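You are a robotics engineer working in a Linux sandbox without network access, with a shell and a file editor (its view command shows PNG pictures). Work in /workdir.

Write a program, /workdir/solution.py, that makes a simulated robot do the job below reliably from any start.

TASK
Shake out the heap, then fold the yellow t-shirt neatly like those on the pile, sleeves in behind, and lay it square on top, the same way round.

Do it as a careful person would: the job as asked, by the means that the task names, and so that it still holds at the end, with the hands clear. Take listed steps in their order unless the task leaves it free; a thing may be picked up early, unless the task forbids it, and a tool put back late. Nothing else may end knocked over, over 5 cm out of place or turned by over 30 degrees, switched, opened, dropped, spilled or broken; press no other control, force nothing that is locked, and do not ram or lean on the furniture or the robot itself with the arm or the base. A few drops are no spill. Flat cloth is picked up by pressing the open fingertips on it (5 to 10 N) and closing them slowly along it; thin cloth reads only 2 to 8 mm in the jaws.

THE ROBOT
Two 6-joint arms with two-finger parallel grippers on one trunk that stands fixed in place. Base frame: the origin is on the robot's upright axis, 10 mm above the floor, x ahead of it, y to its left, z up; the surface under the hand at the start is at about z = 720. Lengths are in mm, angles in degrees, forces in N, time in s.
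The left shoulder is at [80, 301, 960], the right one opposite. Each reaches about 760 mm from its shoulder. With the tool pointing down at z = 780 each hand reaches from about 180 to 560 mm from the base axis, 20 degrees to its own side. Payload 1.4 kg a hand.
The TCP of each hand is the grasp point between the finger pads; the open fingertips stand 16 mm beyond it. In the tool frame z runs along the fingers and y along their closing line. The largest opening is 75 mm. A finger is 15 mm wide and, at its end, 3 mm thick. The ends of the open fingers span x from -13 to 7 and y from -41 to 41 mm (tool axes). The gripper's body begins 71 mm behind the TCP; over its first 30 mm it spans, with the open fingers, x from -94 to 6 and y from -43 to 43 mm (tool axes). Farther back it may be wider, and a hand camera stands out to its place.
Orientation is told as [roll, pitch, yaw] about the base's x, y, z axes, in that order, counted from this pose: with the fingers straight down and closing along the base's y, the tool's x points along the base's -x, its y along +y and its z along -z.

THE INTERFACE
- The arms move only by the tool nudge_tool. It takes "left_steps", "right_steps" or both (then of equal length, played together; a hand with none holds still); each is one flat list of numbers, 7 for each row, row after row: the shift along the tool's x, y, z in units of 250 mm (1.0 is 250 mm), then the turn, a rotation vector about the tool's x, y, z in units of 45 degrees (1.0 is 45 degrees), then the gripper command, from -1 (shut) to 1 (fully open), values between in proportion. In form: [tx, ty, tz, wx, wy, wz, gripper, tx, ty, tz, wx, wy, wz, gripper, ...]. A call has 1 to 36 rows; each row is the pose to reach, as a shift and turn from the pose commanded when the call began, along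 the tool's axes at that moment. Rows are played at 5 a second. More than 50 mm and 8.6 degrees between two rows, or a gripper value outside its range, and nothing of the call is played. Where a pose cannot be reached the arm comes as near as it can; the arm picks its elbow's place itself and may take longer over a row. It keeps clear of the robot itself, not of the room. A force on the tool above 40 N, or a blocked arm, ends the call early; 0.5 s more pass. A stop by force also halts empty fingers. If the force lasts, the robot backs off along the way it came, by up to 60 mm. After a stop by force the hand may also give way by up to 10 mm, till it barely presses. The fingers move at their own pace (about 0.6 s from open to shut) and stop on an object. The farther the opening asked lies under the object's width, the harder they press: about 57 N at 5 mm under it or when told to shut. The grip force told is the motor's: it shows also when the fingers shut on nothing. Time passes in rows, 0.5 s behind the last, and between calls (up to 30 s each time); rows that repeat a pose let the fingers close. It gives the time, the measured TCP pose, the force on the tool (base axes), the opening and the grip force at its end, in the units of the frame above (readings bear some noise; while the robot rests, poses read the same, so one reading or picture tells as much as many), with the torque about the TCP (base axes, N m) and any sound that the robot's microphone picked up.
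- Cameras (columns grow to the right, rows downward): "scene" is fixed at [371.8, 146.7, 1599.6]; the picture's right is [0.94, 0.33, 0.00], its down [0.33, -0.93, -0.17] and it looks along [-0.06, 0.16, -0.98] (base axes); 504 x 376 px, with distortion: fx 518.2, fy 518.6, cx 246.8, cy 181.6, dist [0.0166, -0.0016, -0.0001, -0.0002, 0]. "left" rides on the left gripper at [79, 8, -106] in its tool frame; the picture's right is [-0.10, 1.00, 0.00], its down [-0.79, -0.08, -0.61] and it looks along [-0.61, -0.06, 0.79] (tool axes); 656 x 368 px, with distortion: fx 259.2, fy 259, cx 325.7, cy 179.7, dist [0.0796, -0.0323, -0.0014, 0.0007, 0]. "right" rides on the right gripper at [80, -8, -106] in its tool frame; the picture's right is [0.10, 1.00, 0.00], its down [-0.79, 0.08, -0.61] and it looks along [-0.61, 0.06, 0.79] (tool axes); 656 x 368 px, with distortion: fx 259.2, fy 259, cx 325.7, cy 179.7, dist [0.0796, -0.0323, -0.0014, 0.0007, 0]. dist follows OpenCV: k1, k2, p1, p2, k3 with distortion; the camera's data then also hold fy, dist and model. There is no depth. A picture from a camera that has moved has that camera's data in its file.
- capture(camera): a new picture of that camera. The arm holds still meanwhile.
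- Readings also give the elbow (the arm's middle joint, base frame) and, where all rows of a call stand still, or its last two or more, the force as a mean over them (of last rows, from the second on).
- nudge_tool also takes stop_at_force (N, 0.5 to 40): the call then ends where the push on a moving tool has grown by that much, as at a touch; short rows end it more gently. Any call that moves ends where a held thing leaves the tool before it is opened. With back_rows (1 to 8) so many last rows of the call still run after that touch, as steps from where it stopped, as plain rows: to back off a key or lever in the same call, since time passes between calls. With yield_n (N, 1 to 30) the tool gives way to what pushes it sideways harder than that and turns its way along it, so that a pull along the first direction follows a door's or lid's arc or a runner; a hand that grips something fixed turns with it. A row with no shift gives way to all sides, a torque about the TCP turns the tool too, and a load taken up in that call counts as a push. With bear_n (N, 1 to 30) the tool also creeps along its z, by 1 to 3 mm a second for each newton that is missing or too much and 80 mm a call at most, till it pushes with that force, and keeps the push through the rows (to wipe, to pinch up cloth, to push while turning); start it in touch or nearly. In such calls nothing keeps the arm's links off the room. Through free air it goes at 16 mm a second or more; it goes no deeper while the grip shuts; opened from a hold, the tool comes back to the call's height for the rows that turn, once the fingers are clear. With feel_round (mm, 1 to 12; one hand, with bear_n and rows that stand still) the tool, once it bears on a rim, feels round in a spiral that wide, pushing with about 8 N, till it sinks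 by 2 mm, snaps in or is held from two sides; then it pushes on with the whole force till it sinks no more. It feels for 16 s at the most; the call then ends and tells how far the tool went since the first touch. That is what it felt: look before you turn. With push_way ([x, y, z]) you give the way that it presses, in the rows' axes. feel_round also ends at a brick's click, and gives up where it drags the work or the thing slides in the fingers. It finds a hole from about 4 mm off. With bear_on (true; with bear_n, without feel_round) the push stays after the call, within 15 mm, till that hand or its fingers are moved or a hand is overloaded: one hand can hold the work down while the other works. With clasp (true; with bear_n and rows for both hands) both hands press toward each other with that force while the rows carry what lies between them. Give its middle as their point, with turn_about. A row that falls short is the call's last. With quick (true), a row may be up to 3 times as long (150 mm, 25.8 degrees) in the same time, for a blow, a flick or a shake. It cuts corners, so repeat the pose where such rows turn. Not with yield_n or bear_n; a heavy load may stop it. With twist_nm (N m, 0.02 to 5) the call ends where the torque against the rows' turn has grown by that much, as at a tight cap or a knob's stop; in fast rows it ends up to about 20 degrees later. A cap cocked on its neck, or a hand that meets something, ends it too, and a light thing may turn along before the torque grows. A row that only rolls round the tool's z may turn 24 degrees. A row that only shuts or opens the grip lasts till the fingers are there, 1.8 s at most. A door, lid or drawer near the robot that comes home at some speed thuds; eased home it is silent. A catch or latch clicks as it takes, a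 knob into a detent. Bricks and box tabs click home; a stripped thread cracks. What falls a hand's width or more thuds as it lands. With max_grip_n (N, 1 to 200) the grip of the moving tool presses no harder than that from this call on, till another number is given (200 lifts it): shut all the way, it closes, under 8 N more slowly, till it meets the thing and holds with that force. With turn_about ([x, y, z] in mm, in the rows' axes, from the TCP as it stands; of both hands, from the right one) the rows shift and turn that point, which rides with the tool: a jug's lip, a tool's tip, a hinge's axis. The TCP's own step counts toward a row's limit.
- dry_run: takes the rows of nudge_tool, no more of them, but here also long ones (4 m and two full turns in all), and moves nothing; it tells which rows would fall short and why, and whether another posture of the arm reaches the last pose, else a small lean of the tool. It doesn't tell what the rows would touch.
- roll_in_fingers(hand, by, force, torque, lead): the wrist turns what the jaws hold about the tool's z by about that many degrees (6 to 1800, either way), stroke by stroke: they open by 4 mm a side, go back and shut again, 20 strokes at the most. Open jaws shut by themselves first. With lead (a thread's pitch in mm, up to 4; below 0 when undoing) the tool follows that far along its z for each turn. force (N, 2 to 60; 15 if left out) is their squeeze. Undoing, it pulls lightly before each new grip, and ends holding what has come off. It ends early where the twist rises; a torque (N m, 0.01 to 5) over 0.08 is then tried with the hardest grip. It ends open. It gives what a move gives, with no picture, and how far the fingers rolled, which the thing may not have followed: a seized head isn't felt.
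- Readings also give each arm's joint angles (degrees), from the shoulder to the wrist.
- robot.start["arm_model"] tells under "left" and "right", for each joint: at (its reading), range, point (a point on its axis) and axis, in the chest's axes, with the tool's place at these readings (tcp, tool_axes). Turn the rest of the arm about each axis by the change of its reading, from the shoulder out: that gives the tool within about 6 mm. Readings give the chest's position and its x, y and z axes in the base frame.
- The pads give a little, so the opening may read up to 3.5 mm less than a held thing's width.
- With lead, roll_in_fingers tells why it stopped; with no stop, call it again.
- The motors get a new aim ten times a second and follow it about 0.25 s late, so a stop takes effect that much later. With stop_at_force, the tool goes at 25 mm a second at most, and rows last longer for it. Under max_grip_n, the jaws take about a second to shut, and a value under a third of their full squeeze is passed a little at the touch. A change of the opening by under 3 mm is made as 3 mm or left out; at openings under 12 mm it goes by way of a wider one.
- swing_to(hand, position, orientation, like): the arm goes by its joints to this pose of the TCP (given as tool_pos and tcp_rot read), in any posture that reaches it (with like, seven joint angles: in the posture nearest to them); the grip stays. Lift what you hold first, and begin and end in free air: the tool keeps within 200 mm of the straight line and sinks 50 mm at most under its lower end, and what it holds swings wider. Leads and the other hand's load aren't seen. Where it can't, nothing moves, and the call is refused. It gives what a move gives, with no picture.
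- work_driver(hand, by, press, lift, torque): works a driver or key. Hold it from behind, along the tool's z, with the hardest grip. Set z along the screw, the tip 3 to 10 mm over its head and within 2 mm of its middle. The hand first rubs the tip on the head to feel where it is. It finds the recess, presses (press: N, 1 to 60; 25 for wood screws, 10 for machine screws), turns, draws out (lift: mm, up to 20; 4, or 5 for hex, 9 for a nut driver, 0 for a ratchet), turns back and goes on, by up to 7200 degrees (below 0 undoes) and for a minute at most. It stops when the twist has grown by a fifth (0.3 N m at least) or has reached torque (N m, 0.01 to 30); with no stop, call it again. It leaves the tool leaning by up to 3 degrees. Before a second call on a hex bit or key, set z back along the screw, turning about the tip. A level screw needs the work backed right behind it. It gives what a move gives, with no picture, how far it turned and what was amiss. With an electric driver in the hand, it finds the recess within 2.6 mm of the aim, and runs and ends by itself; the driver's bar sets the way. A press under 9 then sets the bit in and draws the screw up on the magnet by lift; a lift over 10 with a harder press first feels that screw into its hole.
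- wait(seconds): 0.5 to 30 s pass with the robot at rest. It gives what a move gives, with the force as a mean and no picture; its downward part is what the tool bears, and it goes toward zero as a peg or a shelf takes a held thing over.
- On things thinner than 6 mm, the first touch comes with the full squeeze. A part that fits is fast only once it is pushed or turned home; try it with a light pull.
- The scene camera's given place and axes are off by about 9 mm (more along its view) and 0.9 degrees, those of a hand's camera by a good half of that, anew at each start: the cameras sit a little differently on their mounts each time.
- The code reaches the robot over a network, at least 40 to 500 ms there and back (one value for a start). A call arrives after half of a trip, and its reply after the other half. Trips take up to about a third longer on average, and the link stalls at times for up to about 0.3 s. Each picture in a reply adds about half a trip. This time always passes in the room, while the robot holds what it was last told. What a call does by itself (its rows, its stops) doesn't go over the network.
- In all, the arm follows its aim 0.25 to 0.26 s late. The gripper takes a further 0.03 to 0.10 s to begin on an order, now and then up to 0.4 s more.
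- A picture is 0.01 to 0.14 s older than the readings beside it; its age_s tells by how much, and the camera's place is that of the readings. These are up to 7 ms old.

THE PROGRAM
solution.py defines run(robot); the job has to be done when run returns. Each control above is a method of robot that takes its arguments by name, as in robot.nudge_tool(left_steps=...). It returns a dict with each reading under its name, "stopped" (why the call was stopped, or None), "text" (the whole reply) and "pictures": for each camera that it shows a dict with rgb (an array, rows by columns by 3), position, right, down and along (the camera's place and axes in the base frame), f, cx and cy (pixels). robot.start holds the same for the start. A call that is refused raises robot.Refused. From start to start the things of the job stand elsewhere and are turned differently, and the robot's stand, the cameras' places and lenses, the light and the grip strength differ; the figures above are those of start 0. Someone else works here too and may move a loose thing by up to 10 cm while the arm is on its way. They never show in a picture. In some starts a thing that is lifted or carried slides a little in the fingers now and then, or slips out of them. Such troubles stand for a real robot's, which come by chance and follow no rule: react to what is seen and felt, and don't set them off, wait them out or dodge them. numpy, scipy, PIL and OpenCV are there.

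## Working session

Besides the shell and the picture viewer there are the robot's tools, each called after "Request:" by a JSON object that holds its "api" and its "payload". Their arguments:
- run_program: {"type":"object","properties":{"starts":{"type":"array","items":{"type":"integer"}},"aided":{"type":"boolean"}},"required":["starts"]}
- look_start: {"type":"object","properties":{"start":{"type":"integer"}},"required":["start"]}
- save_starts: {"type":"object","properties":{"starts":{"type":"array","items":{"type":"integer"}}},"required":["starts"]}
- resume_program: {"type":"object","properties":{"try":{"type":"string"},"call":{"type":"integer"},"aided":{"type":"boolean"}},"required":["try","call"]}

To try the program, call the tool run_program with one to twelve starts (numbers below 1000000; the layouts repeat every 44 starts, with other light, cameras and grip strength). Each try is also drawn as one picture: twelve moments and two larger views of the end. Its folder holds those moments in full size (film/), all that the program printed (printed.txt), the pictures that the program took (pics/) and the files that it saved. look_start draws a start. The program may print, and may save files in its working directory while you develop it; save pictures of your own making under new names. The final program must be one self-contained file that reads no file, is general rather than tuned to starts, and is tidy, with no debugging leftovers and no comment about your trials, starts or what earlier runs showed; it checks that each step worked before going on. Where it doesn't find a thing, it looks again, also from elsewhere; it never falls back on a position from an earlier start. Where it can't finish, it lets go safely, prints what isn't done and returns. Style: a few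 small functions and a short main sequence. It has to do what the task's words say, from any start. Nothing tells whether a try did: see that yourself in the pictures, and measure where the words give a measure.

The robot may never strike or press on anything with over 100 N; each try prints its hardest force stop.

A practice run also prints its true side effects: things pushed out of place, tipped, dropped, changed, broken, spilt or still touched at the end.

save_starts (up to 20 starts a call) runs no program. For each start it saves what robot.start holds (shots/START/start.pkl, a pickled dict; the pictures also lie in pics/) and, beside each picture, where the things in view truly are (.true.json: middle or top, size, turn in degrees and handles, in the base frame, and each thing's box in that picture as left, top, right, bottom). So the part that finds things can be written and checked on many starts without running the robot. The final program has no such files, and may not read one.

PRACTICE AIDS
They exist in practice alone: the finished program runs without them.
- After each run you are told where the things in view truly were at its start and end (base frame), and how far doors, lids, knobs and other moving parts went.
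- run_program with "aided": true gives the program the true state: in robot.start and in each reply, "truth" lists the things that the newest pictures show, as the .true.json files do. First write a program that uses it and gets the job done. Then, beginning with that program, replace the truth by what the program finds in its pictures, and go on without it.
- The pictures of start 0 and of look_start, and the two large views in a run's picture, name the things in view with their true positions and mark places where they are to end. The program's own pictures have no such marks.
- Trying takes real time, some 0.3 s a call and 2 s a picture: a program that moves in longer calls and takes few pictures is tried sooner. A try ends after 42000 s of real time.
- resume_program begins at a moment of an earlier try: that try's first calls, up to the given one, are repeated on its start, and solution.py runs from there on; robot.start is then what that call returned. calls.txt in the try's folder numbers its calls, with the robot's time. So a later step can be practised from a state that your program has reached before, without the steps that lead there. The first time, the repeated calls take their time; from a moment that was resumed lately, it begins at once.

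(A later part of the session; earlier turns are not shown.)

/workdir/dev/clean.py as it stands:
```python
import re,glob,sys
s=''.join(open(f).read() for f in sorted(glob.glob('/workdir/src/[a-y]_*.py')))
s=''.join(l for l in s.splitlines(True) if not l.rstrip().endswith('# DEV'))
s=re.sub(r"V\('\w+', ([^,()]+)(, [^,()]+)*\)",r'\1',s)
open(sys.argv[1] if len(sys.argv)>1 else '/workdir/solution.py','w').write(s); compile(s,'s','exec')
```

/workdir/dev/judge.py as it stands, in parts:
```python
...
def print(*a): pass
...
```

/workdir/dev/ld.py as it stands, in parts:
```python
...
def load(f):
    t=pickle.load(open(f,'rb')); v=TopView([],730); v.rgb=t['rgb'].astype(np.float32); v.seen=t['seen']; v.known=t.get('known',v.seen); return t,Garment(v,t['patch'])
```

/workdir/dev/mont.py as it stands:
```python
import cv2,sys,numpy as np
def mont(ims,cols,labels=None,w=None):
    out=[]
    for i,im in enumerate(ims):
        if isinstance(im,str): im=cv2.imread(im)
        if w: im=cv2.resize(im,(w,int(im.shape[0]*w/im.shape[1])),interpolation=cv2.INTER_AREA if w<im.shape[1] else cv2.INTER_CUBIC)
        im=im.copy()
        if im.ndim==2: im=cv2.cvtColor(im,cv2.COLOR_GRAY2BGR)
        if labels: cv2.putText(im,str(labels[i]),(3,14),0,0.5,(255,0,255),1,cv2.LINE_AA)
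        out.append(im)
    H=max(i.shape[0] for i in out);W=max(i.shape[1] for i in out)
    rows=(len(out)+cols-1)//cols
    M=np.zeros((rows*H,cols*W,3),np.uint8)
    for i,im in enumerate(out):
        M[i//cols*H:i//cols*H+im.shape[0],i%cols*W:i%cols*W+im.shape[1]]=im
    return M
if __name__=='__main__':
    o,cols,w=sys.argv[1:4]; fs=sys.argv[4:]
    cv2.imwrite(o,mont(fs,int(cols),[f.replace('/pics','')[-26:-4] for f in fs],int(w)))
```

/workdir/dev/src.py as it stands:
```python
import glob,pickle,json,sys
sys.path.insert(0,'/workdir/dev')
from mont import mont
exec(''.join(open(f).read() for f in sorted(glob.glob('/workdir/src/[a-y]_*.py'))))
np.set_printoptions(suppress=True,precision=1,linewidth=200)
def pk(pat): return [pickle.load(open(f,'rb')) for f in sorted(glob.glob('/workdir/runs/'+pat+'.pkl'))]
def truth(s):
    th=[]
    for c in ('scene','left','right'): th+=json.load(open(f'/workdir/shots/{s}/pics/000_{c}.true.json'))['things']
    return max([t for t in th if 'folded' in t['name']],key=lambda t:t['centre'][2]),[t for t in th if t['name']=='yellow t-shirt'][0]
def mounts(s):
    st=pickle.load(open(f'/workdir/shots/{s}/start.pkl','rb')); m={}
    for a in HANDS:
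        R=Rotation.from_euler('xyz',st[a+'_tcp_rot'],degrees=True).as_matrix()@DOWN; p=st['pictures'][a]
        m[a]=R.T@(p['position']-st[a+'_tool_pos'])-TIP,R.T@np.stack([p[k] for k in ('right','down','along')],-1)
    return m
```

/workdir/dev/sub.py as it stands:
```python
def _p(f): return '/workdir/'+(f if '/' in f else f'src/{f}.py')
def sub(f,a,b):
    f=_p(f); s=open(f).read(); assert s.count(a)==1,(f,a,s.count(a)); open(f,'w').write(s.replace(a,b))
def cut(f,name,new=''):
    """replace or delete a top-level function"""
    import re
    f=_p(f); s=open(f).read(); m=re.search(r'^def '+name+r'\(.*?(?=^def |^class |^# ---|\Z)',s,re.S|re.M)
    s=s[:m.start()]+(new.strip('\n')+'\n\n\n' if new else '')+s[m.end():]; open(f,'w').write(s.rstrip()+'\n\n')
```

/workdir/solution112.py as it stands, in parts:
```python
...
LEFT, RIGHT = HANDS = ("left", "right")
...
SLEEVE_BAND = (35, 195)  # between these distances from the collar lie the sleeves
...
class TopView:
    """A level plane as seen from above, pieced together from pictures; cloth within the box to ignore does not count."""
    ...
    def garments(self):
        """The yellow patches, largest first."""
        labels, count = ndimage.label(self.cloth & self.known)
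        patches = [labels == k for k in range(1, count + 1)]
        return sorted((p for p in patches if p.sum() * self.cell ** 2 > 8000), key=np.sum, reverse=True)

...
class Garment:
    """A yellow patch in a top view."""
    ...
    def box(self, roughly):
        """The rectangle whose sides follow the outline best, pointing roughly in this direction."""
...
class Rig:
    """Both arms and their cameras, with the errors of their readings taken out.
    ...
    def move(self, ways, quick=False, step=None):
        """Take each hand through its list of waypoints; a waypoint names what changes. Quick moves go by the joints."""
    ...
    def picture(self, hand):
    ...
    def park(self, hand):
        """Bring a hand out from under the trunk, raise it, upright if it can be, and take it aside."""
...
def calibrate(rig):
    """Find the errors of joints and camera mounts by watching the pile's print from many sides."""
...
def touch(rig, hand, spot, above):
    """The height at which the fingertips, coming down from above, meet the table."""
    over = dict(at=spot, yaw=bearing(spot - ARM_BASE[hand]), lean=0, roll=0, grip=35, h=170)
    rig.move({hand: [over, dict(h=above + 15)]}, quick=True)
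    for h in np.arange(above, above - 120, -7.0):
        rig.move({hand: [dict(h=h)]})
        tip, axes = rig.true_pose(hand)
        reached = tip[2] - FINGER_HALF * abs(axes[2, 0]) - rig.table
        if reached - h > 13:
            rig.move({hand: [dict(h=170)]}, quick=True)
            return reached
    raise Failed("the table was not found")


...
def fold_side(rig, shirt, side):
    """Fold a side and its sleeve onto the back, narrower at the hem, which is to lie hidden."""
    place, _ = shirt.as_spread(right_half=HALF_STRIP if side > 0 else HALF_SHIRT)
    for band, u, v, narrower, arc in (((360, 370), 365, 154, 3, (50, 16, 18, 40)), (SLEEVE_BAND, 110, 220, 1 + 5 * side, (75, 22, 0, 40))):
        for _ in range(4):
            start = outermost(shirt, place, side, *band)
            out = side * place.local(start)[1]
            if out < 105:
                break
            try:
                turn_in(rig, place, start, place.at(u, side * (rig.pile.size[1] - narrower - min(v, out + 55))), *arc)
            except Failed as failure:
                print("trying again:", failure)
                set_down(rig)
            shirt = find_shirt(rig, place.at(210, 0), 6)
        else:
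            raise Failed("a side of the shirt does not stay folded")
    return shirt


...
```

```bash
cd /workdir; python3 - <<'E'
exec(open('dev/sub.py').read())
sub('d_calibrate',"""    rig.move({hand: [over, dict(h=above + 15)]}, quick=True)
""","""    rig.move({hand: [over, dict(h=above + 55)]}, quick=True)
    rig.move({hand: [dict(h=above + 10)]}, step=7)
""")
E
python3 - <<'E'
import glob,re,numpy as np
R=[]
for d in sorted(glob.glob('/workdir/runs/*_start*')):
    if int(d.split('/')[-1][:3]) not in (97,98,101,102,108): continue
    L=open(d+'/log.txt').read().split('\n'); cur=None
    f=lambda l:[float(x) for x in re.findall(r'-?\d+\.?\d*',l)]
    for l in L:
        if l.startswith('BOX'): cur=dict(d=d.split('/')[-1],box=f(l),sc=[]); R.append(cur)
        elif l.startswith('neat') and cur is not None: cur.setdefault('n',[]).append(f(l))
        elif l.startswith('scoop'): cur['sc'].append(f(l))
        elif l.startswith('END'): cur['end']=1
for r in sorted(R,key=lambda r:r['box'][1]):
    if 'n' in r: print(r['d'][:3]+'/'+r['d'][9:],int(r['box'][1]),'T',*map(int,r['n'][0][:2]),r['n'][0][-1],*(('P',*map(int,r['n'][-1][:2]),r['n'][-1][-1]) if 'end' in r else ('REJ',)),len(r['sc']),end=' | ')
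E
cat > /tmp/pk.py <<'E'
import re; exec(open('/workdir/dev/src.py').read())
num=lambda f:int(f.split('/')[-1].split('_')[0]); M=mounts(0); ims=[]; lab=[]; P=print; print=lambda *a:None
for d in ('110_start117','111_start41','112_start223','112_start85','112_start182','110_start119'):
    fs=sorted([f for f in glob.glob(f'/workdir/runs/{d}/pics/*.json') if 'scene' not in f and '/000_' not in f],key=num)
    rig=Rig.__new__(Rig); rig.table=730.; rig.pile=None; rig.error={h:np.zeros(15) for h in HANDS}; rig.mount=M
    def pic(f):
        j={k:(np.array(v) if isinstance(v,list) else v) for k,v in json.load(open(f)).items()}; j['rgb']=cv2.imread(f[:-4]+'png')[:,:,::-1].copy()
        class R:
            def capture(s,camera): return {'pictures':{camera:j}}
        rig.robot=R(); return rig.picture(LEFT if 'left' in f else RIGHT)
    it=iter(fs); rig.look=lambda hand,**k: pic(next(it)); rig.park=lambda h:None; rig.read_state=lambda:None
    mark=calibrate(rig)
    hs=''.join(('L' if 'left' in f else 'R') if json.load(open(f))['position'][2]>1000 else 'x' for f in fs)
    for m in re.finditer('(LL)xxxx(LL)',hs):
        for k,z in ((1,6),(2,18)):
            v=TopView([pic(f) for f in fs[m.start(k)-(k==1):m.end(k)]],mark[2]-42+z,None,(200,130),(760,450)); g=Garment(v,v.garments()[0]); b=g.box(0)
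            ims.append(cv2.resize(v.rgb.astype(np.uint8)[::-1,::-1,::-1],None,fx=.7,fy=.7)); lab.append('%s %d %d'%(d[9:],*b.size))
cv2.imwrite('/workdir/view/a.png',mont(ims,10,lab))
E
python3 /tmp/pk.py
```

```text
102/139 156 T 3 -1 0.06 P 4 1 0.08 1 | 102/143 156 T 10 -1 0.06 P 11 2 0.06 3 | 102/136 159 T 4 -2 0.06 P 58 2 0.26 3 | 101/106 161 T -5 -1 0.06 P -2 11 0.07 1 | 101/73 161 T 4 14 0.06 P 7 17 0.07 1 | 097/104 164 T 0 11 0.05 P 1 16 0.05 2 | 098/27 164 T -4 2 0.07 P 3 5 0.08 1 | 101/100 164 T 3 1 0.05 P 4 4 0.07 2 | 101/102 164 T 2 -7 0.06 P 9 5 0.05 1 | 102/138 164 T 4 6 0.06 P 5 5 0.06 5 | 101/107 165 T -4 9 0.05 P 1 10 0.08 1 | 108/179 165 T 5 5 0.06 P 4 4 0.11 1 | 098/22 166 T 6 5 0.06 P 13 0 0.07 2 | 108/112 166 T -12 1 0.08 P -4 -3 0.05 2 | 108/179 166 T 15 9 0.05 P 11 3 0.07 2 | 098/20 167 T 7 5 0.09 P 5 12 0.05 1 | 101/104 167 T -1 10 0.04 P -2 11 0.06 1 | 102/143 167 T -3 4 0.06 P 2 0 0.22 2 | 108/187 167 T 1 10 0.04 P 4 9 0.07 1 | 102/133 168 T 1 9 0.05 P 3 8 0.05 2 | 101/101 169 T 1 3 0.05 P 1 6 0.05 1 | 101/65 169 T 11 9 0.06 P 17 8 0.06 1 | 102/141 169 T 4 13 0.06 P 5 20 0.07 2 | 108/108 169 T 1 4 0.05 P 7 5 0.06 1 | 108/109 169 T 2 4 0.06 P -1 11 0.06 1 | 098/29 170 T 0 18 0.05 REJ 4 | 098/30 170 T 9 7 0.06 P 5 11 0.05 2 | 102/134 170 T 6 2 0.07 P 3 9 0.05 2 | 097/58 171 T 1 4 0.16 P 4 12 0.05 1 | 097/91 171 T 2 8 0.12 P -2 12 0.05 1 | 098/26 171 T 10 6 0.06 P 2 9 0.05 1 | 102/142 171 T 4 3 0.06 P 0 7 0.06 1 | 108/111 171 T 11 7 0.07 P 4 13 0.06 1 | 108/184 171 T 6 13 0.06 P 0 17 0.05 1 | 101/103 172 T -4 11 0.07 P 2 10 0.3 2 | 102/135 172 T 4 7 0.06 P 14 13 0.13 1 | 108/110 172 T 0 13 0.06 P -5 14 0.06 1 | 108/114 172 T 6 12 0.06 P 8 9 0.06 1 | 108/147 172 T 2 5 0.06 P 2 8 0.06 1 | 097/46 173 T 6 4 0.05 P 6 6 0.05 1 | 097/53 173 T 8 17 0.07 P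 8 19 0.05 2 | 097/57 173 T 4 14 0.06 P 5 20 0.05 1 | 101/67 173 T -2 5 0.08 P -3 9 0.06 1 | 108/113 173 T 6 6 0.06 P 3 6 0.05 1 | 097/52 174 T 10 3 0.1 P 8 11 0.05 1 | 098/24 174 T -4 9 0.05 P -1 12 0.06 1 | 101/75 174 T -12 7 0.06 P -2 12 0.05 1 | 102/140 174 T 8 13 0.05 P 8 10 0.11 4 | 108/180 174 T 7 9 0.08 P 11 5 0.11 1 | 102/137 175 T 6 16 0.06 P 7 18 0.05 2 | 097/103 176 T -1 9 0.06 P -3 11 0.06 1 | 102/132 176 T 13 9 0.07 P 14 10 0.06 1 | 097/105 177 T 4 8 0.06 P 2 12 0.07 1 | 097/93 177 T 5 17 0.06 P 1 17 0.06 1 | 098/28 177 T 8 7 0.06 P 8 7 0.06 2 | 101/105 177 T 6 14 0.05 P 7 14 0.07 1 | 101/103 178 T 1 16 0.05 P -1 14 0.06 1 | 102/132 179 T 7 22 0.06 REJ 0 | 098/31 181 T -11 15 0.11 P 2 25 0.07 1 | 
```

View /workdir/view/a.png

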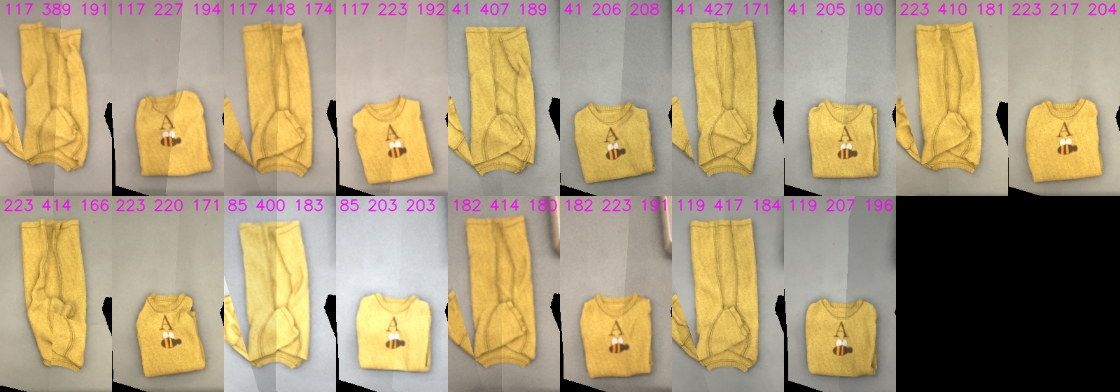

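```bash
cd /workdir; python3 - <<'E'
exec(open('dev/sub.py').read())
sub('f_fold',"365, 154, 3, (50, 16, 18, 40)), (SLEEVE_BAND, 110, 220, 1 + 5 * side,","365, 154, 6, (50, 16, 18, 40)), (SLEEVE_BAND, 110, 220, 3 + 5 * side,")
E
python3 dev/clean.py; diff solution.py solution112.py; rm -rf src113; cp -r src src113
python3 dev/fake.py <<'E' 2>&1 | head -8
rig.park(LEFT); rig.park(RIGHT)
try: touch(rig,RIGHT,np.array([260.,220]),14)
except Failed as f: print(f)
E
```

```text
530,531c530
<     rig.move({hand: [over, dict(h=above + 55)]}, quick=True)
<     rig.move({hand: [dict(h=above + 10)]}, step=7)
---
>     rig.move({hand: [over, dict(h=above + 15)]}, quick=True)
934c933
<     for band, u, v, narrower, arc in (((360, 370), 365, 154, 6, (50, 16, 18, 40)), (SLEEVE_BAND, 110, 220, 3 + 5 * side, (75, 22, 0, 40))):
---
>     for band, u, v, narrower, arc in (((360, 370), 365, 154, 3, (50, 16, 18, 40)), (SLEEVE_BAND, 110, 220, 1 + 5 * side, (75, 22, 0, 40))):
rows 5 gap 193@0 camh 328 camx 999 l [227. 635. 967.] lean -0..10
rows 7 gap 333@0 camh 348 camx 999 r [ 284. -480.  987.] lean -0..10
rows 11 gap 142@9 camh 163 camx 218 r [257. 213. 816.] lean 11..24
rows 7 gap 185@0 camh 121 camx 218 r [257. 213. 771.] lean 16..18
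rows 1 gap 207@0 camh 111 camx 220 r [257. 213. 761.] lean 16..16
rows 1 gap 211@0 camh 104 camx 220 r [257. 213. 754.] lean 16..16
rows 1 gap 216@0 camh 97 camx 220 r [257. 213. 747.] lean 16..16
rows 1 gap 220@0 camh 90 camx 220 r [257. 213. 740.] lean 16..16
```

Request:
{"api": "run_program", "payload": {"starts": [177,145,148,149,150,79,81,84,129,307,224,228]}}

```text
start 177: the program ran to its end; ended at 438 s after 279 calls; force stops 0; side effects: none; picture: runs/113_start177/film.png
truly, at the start (base frame, mm): yellow t-shirt middle [437.0, 291.0, 764.0], its own corners (two of the hem, then the upper outer ends) [[437.0, 370.0, 734.0], [442.0, 298.0, 733.0], [336.0, 248.0, 733.0], [517.0, 341.0, 733.0]], the middle of its top edge [409.0, 209.0, 737.0], 20% lying open; folded yellow t-shirt middle [367.0, -92.0, 763.0], turned -95.0 degrees; folded yellow t-shirt middle [377.0, -91.0, 742.0], turned -97.0 degrees
truly, at the end (base frame, mm): yellow t-shirt middle [352.0, -91.0, 786.0], its own corners (two of the hem, then the upper outer ends) [[428.0, -79.0, 783.0], [412.0, -102.0, 782.0], [398.0, -56.0, 796.0], [347.0, -81.0, 783.0]], the middle of its top edge [468.0, -104.0, 775.0], 28% lying open

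start 145: the program ran to its end; ended at 565 s after 309 calls; force stops 0; side effects: none; picture: runs/113_start145/film.png
truly, at the start (base frame, mm): yellow t-shirt middle [456.0, 337.0, 771.0], its own corners (two of the hem, then the upper outer ends) [[460.0, 258.0, 741.0], [451.0, 330.0, 741.0], [554.0, 386.0, 740.0], [379.0, 283.0, 740.0]], the middle of its top edge [479.0, 421.0, 744.0], 20% lying open; folded yellow t-shirt middle [386.0, 31.0, 771.0], turned -104.0 degrees; folded yellow t-shirt middle [396.0, 30.0, 749.0], turned -107.0 degrees
truly, at the end (base frame, mm): yellow t-shirt middle [371.0, 35.0, 794.0], its own corners (two of the hem, then the upper outer ends) [[437.0, 27.0, 790.0], [397.0, -14.0, 797.0], [426.0, 61.0, 804.0], [357.0, 41.0, 789.0]], the middle of its top edge [478.0, 11.0, 783.0], 27% lying open

start 148: the program ran to its end; ended at 505 s after 294 calls; force stops 0; side effects: none; picture: runs/113_start148/film.png
truly, at the start (base frame, mm): yellow t-shirt middle [422.0, 298.0, 756.0], its own corners (two of the hem, then the upper outer ends) [[428.0, 219.0, 726.0], [418.0, 291.0, 726.0], [519.0, 350.0, 725.0], [346.0, 242.0, 725.0]], the middle of its top edge [442.0, 383.0, 729.0], 20% lying open; folded yellow t-shirt middle [425.0, -104.0, 755.0], turned -74.0 degrees; folded yellow t-shirt middle [435.0, -91.0, 734.0], turned -76.0 degrees
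truly, at the end (base frame, mm): yellow t-shirt middle [404.0, -104.0, 778.0], its own corners (two of the hem, then the upper outer ends) [[472.0, -73.0, 776.0], [454.0, -107.0, 775.0], [427.0, -77.0, 775.0], [383.0, -65.0, 775.0]], the middle of its top edge [522.0, -89.0, 767.0], 30% lying open

start 149: the program ran to its end; ended at 440 s after 271 calls; force stops 0; side effects: none; picture: runs/113_start149/film.png
truly, at the start (base frame, mm): yellow t-shirt middle [433.0, 192.0, 755.0], its own corners (two of the hem, then the upper outer ends) [[430.0, 271.0, 725.0], [438.0, 199.0, 725.0], [334.0, 146.0, 725.0], [511.0, 245.0, 725.0]], the middle of its top edge [409.0, 109.0, 729.0], 20% lying open; folded yellow t-shirt middle [351.0, -211.0, 755.0], turned -79.0 degrees; folded yellow t-shirt middle [362.0, -199.0, 734.0], turned -82.0 degrees
truly, at the end (base frame, mm): yellow t-shirt middle [338.0, -214.0, 778.0], its own corners (two of the hem, then the upper outer ends) [[391.0, -184.0, 775.0], [382.0, -226.0, 775.0], [353.0, -199.0, 783.0], [337.0, -213.0, 770.0]], the middle of its top edge [450.0, -193.0, 767.0], 29% lying open; folded yellow t-shirt middle [351.0, -210.0, 755.0], turned -79.0 degrees; folded yellow t-shirt middle [362.0, -198.0, 734.0], turned -82.0 degrees

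start 150: the program ran to its end; ended at 483 s after 282 calls; force stops 0; side effects: none; picture: runs/113_start150/film.png
truly, at the start (base frame, mm): yellow t-shirt middle [384.0, 325.0, 762.0], its own corners (two of the hem, then the upper outer ends) [[394.0, 247.0, 732.0], [380.0, 318.0, 731.0], [478.0, 381.0, 731.0], [311.0, 265.0, 731.0]], the middle of its top edge [400.0, 410.0, 735.0], 20% lying open; folded yellow t-shirt middle [350.0, 23.0, 761.0], turned -109.0 degrees; folded yellow t-shirt middle [358.0, 28.0, 740.0], turned -112.0 degrees; laundry basket middle [659.0, -27.0, 773.0], turned -86.0 degrees
truly, at the end (base frame, mm): yellow t-shirt middle [332.0, 30.0, 785.0], its own corners (two of the hem, then the upper outer ends) [[403.0, 12.0, 782.0], [359.0, 18.0, 781.0], [383.0, 58.0, 791.0], [327.0, 53.0, 781.0]], the middle of its top edge [436.0, -7.0, 773.0], 27% lying open

start 79: the program ran to its end; ended at 540 s after 316 calls; force stops 0; side effects: none; picture: runs/113_start79/film.png
truly, at the start (base frame, mm): yellow t-shirt middle [416.0, 259.0, 770.0], its own corners (two of the hem, then the upper outer ends) [[422.0, 180.0, 739.0], [412.0, 252.0, 739.0], [513.0, 311.0, 739.0], [340.0, 203.0, 739.0]], the middle of its top edge [436.0, 344.0, 743.0], 20% lying open; folded yellow t-shirt middle [350.0, -99.0, 769.0], turned -89.0 degrees; folded yellow t-shirt middle [360.0, -97.0, 748.0], turned -92.0 degrees
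truly, at the end (base frame, mm): yellow t-shirt middle [335.0, -95.0, 793.0], its own corners (two of the hem, then the upper outer ends) [[408.0, -72.0, 790.0], [389.0, -96.0, 790.0], [374.0, -58.0, 801.0], [327.0, -82.0, 789.0]], the middle of its top edge [452.0, -103.0, 781.0], 28% lying open; folded yellow t-shirt middle [350.0, -99.0, 769.0], turned -89.0 degrees

start 81: the program ran to its end; ended at 438 s after 277 calls; force stops 0; side effects: none; picture: runs/113_start81/film.png
truly, at the start (base frame, mm): yellow t-shirt middle [418.0, 349.0, 765.0], its own corners (two of the hem, then the upper outer ends) [[407.0, 428.0, 734.0], [421.0, 357.0, 734.0], [323.0, 293.0, 734.0], [490.0, 410.0, 734.0]], the middle of its top edge [401.0, 264.0, 738.0], 20% lying open; folded yellow t-shirt middle [394.0, -1.0, 764.0], turned -58.0 degrees; folded yellow t-shirt middle [400.0, 4.0, 743.0], turned -61.0 degrees
truly, at the end (base frame, mm): yellow t-shirt middle [375.0, -3.0, 788.0], its own corners (two of the hem, then the upper outer ends) [[436.0, 48.0, 783.0], [418.0, 23.0, 783.0], [374.0, 62.0, 797.0], [366.0, -10.0, 779.0]], the middle of its top edge [475.0, 48.0, 776.0], 27% lying open

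start 84: the program ran to its end; ended at 472 s after 285 calls; force stops 0; side effects: none; picture: runs/113_start84/film.png
truly, at the start (base frame, mm): yellow t-shirt middle [438.0, 264.0, 764.0], its own corners (two of the hem, then the upper outer ends) [[442.0, 185.0, 734.0], [434.0, 257.0, 734.0], [537.0, 312.0, 734.0], [361.0, 210.0, 734.0]], the middle of its top edge [461.0, 348.0, 738.0], 20% lying open; folded yellow t-shirt middle [355.0, -94.0, 764.0], turned -114.0 degrees; folded yellow t-shirt middle [365.0, -89.0, 743.0], turned -117.0 degrees
truly, at the end (base frame, mm): yellow t-shirt middle [340.0, -85.0, 787.0], its own corners (two of the hem, then the upper outer ends) [[397.0, -100.0, 784.0], [370.0, -117.0, 787.0], [366.0, -72.0, 788.0], [333.0, -60.0, 784.0]], the middle of its top edge [434.0, -128.0, 776.0], 28% lying open

start 129: the program ran to its end; ended at 450 s after 279 calls; force stops 0; side effects: none; picture: runs/113_start129/film.png
truly, at the start (base frame, mm): yellow t-shirt middle [467.0, 321.0, 756.0], its own corners (two of the hem, then the upper outer ends) [[462.0, 400.0, 726.0], [471.0, 328.0, 725.0], [368.0, 272.0, 725.0], [544.0, 376.0, 725.0]], the middle of its top edge [444.0, 237.0, 729.0], 20% lying open; folded yellow t-shirt middle [399.0, -28.0, 755.0], turned -80.0 degrees; folded yellow t-shirt middle [410.0, -16.0, 734.0], turned -83.0 degrees
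truly, at the end (base frame, mm): yellow t-shirt middle [389.0, -28.0, 778.0], its own corners (two of the hem, then the upper outer ends) [[466.0, 14.0, 776.0], [450.0, -14.0, 776.0], [411.0, 6.0, 789.0], [367.0, -5.0, 775.0]], the middle of its top edge [494.0, -8.0, 767.0], 27% lying open

start 307: the program ran to its end; ended at 505 s after 307 calls; force stops 0; side effects: none; picture: runs/113_start307/film.png
truly, at the start (base frame, mm): yellow t-shirt middle [485.0, 238.0, 753.0], its own corners (two of the hem, then the upper outer ends) [[485.0, 159.0, 722.0], [480.0, 231.0, 722.0], [585.0, 282.0, 722.0], [405.0, 188.0, 722.0]], the middle of its top edge [511.0, 320.0, 726.0], 20% lying open; folded yellow t-shirt middle [442.0, -62.0, 752.0], turned -86.0 degrees; folded yellow t-shirt middle [455.0, -53.0, 731.0], turned -89.0 degrees
truly, at the end (base frame, mm): yellow t-shirt middle [422.0, -64.0, 776.0], its own corners (two of the hem, then the upper outer ends) [[483.0, -56.0, 771.0], [457.0, -75.0, 773.0], [469.0, -27.0, 786.0], [414.0, -63.0, 767.0]], the middle of its top edge [532.0, -62.0, 764.0], 28% lying open

start 224: the program ran to its end; ended at 426 s after 288 calls; force stops 0; side effects: none; picture: runs/113_start224/film.png
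truly, at the start (base frame, mm): yellow t-shirt middle [438.0, 285.0, 758.0], its own corners (two of the hem, then the upper outer ends) [[433.0, 364.0, 728.0], [442.0, 292.0, 728.0], [340.0, 235.0, 728.0], [514.0, 340.0, 728.0]], the middle of its top edge [416.0, 201.0, 732.0], 20% lying open; folded yellow t-shirt middle [342.0, -133.0, 758.0], turned -87.0 degrees; folded yellow t-shirt middle [353.0, -128.0, 737.0], turned -90.0 degrees
truly, at the end (base frame, mm): yellow t-shirt middle [325.0, -129.0, 783.0], its own corners (two of the hem, then the upper outer ends) [[397.0, -118.0, 778.0], [360.0, -141.0, 782.0], [324.0, -125.0, 782.0], [303.0, -80.0, 781.0]], the middle of its top edge [424.0, -127.0, 772.0], 27% lying open; folded yellow t-shirt middle [342.0, -132.0, 758.0], turned -87.0 degrees; folded yellow t-shirt middle [353.0, -127.0, 737.0], turned -89.0 degrees
trying again: the cloth was not caught

start 228: the program ran to its end; ended at 1071 s after 626 calls; force stops 0; side effects: none; picture: runs/113_start228/film.png
truly, at the start (base frame, mm): yellow t-shirt middle [431.0, 269.0, 759.0], its own corners (two of the hem, then the upper outer ends) [[432.0, 348.0, 728.0], [436.0, 276.0, 728.0], [330.0, 226.0, 728.0], [512.0, 319.0, 728.0]], the middle of its top edge [404.0, 187.0, 732.0], 20% lying open; folded yellow t-shirt middle [322.0, -106.0, 758.0], turned -67.0 degrees; folded yellow t-shirt middle [329.0, -102.0, 737.0], turned -69.0 degrees
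truly, at the end (base frame, mm): yellow t-shirt middle [300.0, -101.0, 783.0], its own corners (two of the hem, then the upper outer ends) [[367.0, -67.0, 785.0], [350.0, -93.0, 778.0], [316.0, -81.0, 787.0], [289.0, -108.0, 780.0]], the middle of its top edge [409.0, -82.0, 770.0], 25% lying open; folded yellow t-shirt middle [322.0, -106.0, 758.0], turned -66.0 degrees
trying again: the folded shirt is not of the pile's size
starting afresh: the cloth was not caught
```

```bash
cd /workdir; cp solution.py solution113.py; python3 dev/judge.py 113 6 2>&1 | head -30
```

```text
113_start79 size-pile [10.  5.] extent [10. 10.] edges [3. 5. 8. 0.] turn 0 out [9. 6.] mark [-12.  -5.] rect 235x193/0.90 225x183/0.92
113_start81 size-pile [5. 4.] extent [5. 7.] edges [-2.  7.  7. -3.] turn 0 out [10.  4.] mark [-12.  -9.] rect 230x192/0.91 226x186/0.91
113_start84 size-pile [ 6. 14.] extent [ 6. 21.] edges [-2.  9.  8.  5.] turn 1 out [10.  7.] mark [-2. -8.] rect 230x206/0.88 226x186/0.90
113_start129 size-pile [-3. 16.] extent [-2. 17.] edges [-1.  4. -2. 11.] turn 4 out [8. 3.] mark [-21.  -6.] rect 229x205/0.90 230x188/0.91
113_start145 size-pile [3. 4.] extent [1. 1.] edges [-3. -0.  6.  4.] turn 1 out [7. 3.] mark [-3.  9.] rect 231x189/0.92 229x189/0.90
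113_start148 size-pile [12. 16.] extent [15. 19.] edges [-1. 12. 13.  4.] turn -1 out [12.  4.] mark [-15.   1.] rect 239x202/0.89 224x184/0.91
113_start149 size-pile [ 7. 12.] extent [ 9. 15.] edges [2. 5. 5. 7.] turn 4 out [11.  4.] mark [-9. -2.] rect 233x203/0.90 226x187/0.91
113_start150 size-pile [4. 3.] extent [5. 9.] edges [-5.  0.  8.  3.] turn 1 out [11.  9.] mark [-7.  0.] rect 233x197/0.88 229x189/0.90
113_start177 size-pile [8. 7.] extent [8. 7.] edges [1. 1. 8. 5.] turn 3 out [9. 3.] mark [-19.  -8.] rect 237x192/0.91 227x186/0.91
113_start224 size-pile [-0. 18.] extent [ 0. 23.] edges [-3. 13.  3.  5.] turn 2 out [11.  6.] mark [-18.  -6.] rect 228x209/0.88 231x185/0.91
113_start228 size-pile [2. 4.] extent [2. 7.] edges [-3.  7.  5. -3.] turn -4 out [9. 4.] mark [-26.  -7.] rect 230x194/0.91 228x188/0.92
113_start307 size-pile [15.  7.] extent [13.  5.] edges [ 1.  2. 14.  5.] turn -2 out [8. 2.] mark [-1. -0.] rect 239x191/0.92 226x185/0.91
```

View /workdir/view/a.png

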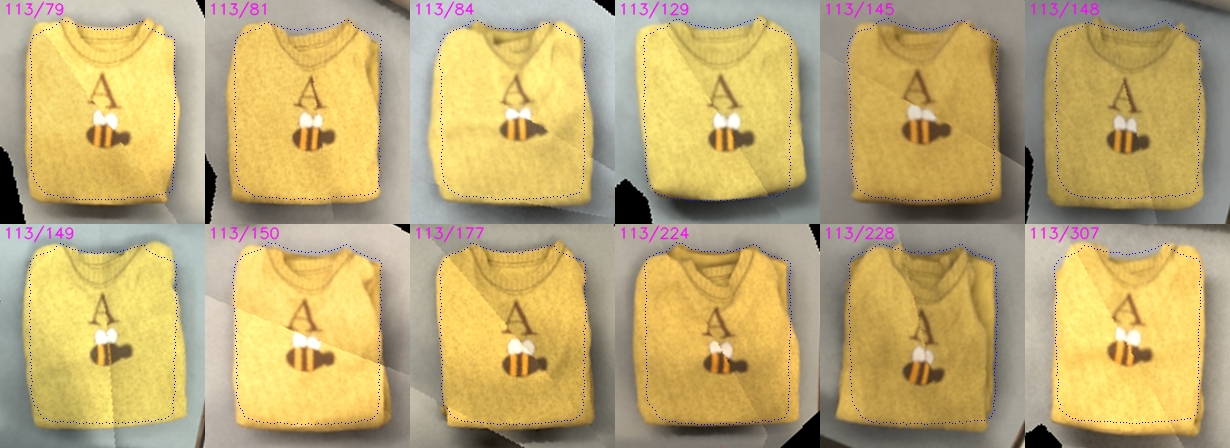

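```bash
cd /workdir; python3 - <<'E'
import cv2,glob,numpy as np
from scipy import ndimage
num=lambda f:int(f.split('/')[-1].split('_')[0]); rows=[]
for s in (224,228):
    d=f'runs/113_start{s}'; fs=sorted(glob.glob(d+'/pics/*_right.png'),key=num)[-2:]+[sorted(glob.glob(d+'/film/1*.png'))[-1]]; row=[]
    for f in fs:
        im=cv2.imread(f); b,g,r=cv2.split(im.astype(float)); m=(np.minimum(r,g)-b>.3*(r+12))&(g-b>.6*(r-b))
        l,n=ndimage.label(ndimage.binary_opening(m,iterations=2)); k=np.argmax(np.bincount(l.ravel())[1:])+1; y,x=np.nonzero(l==k); h=int(max(np.ptp(x),np.ptp(y))*.6)
        row.append(cv2.resize(cv2.getRectSubPix(im,(2*h,2*h),((x.min()+x.max())/2,(y.min()+y.max())/2)),(340,340),interpolation=cv2.INTER_CUBIC))
    rows.append(np.hstack(row))
cv2.imwrite('view/a.png',np.vstack(rows))
E
cmp solution.py runs/113_start228/solution.py && echo same; grep -c -E 'DEV|pickle|truth' solution.py
```

```text
same
0
```

View /workdir/view/a.png

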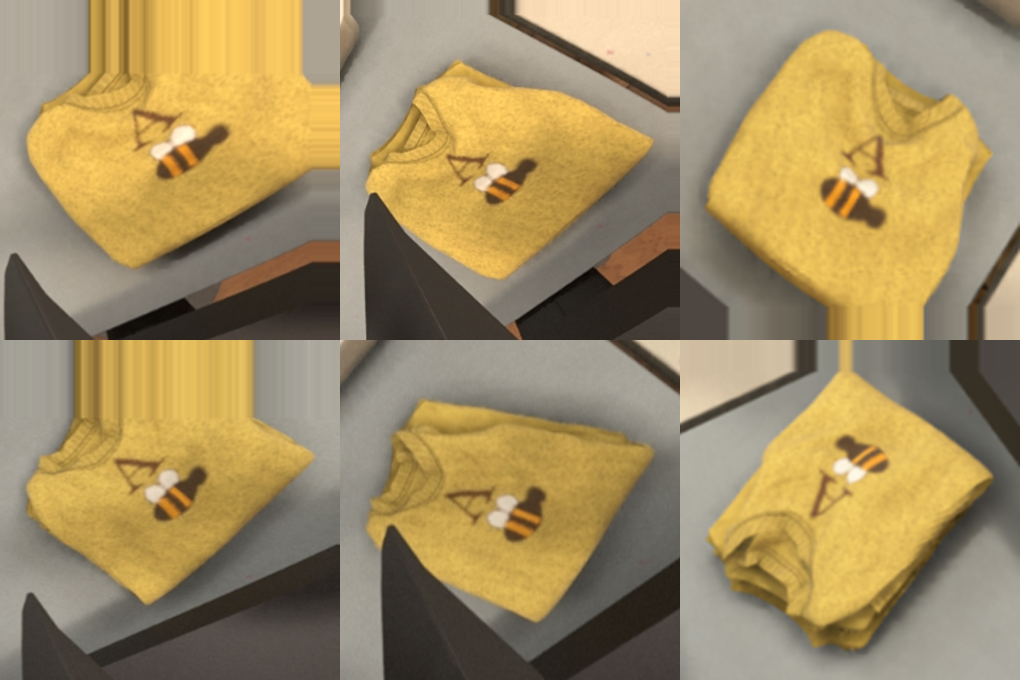

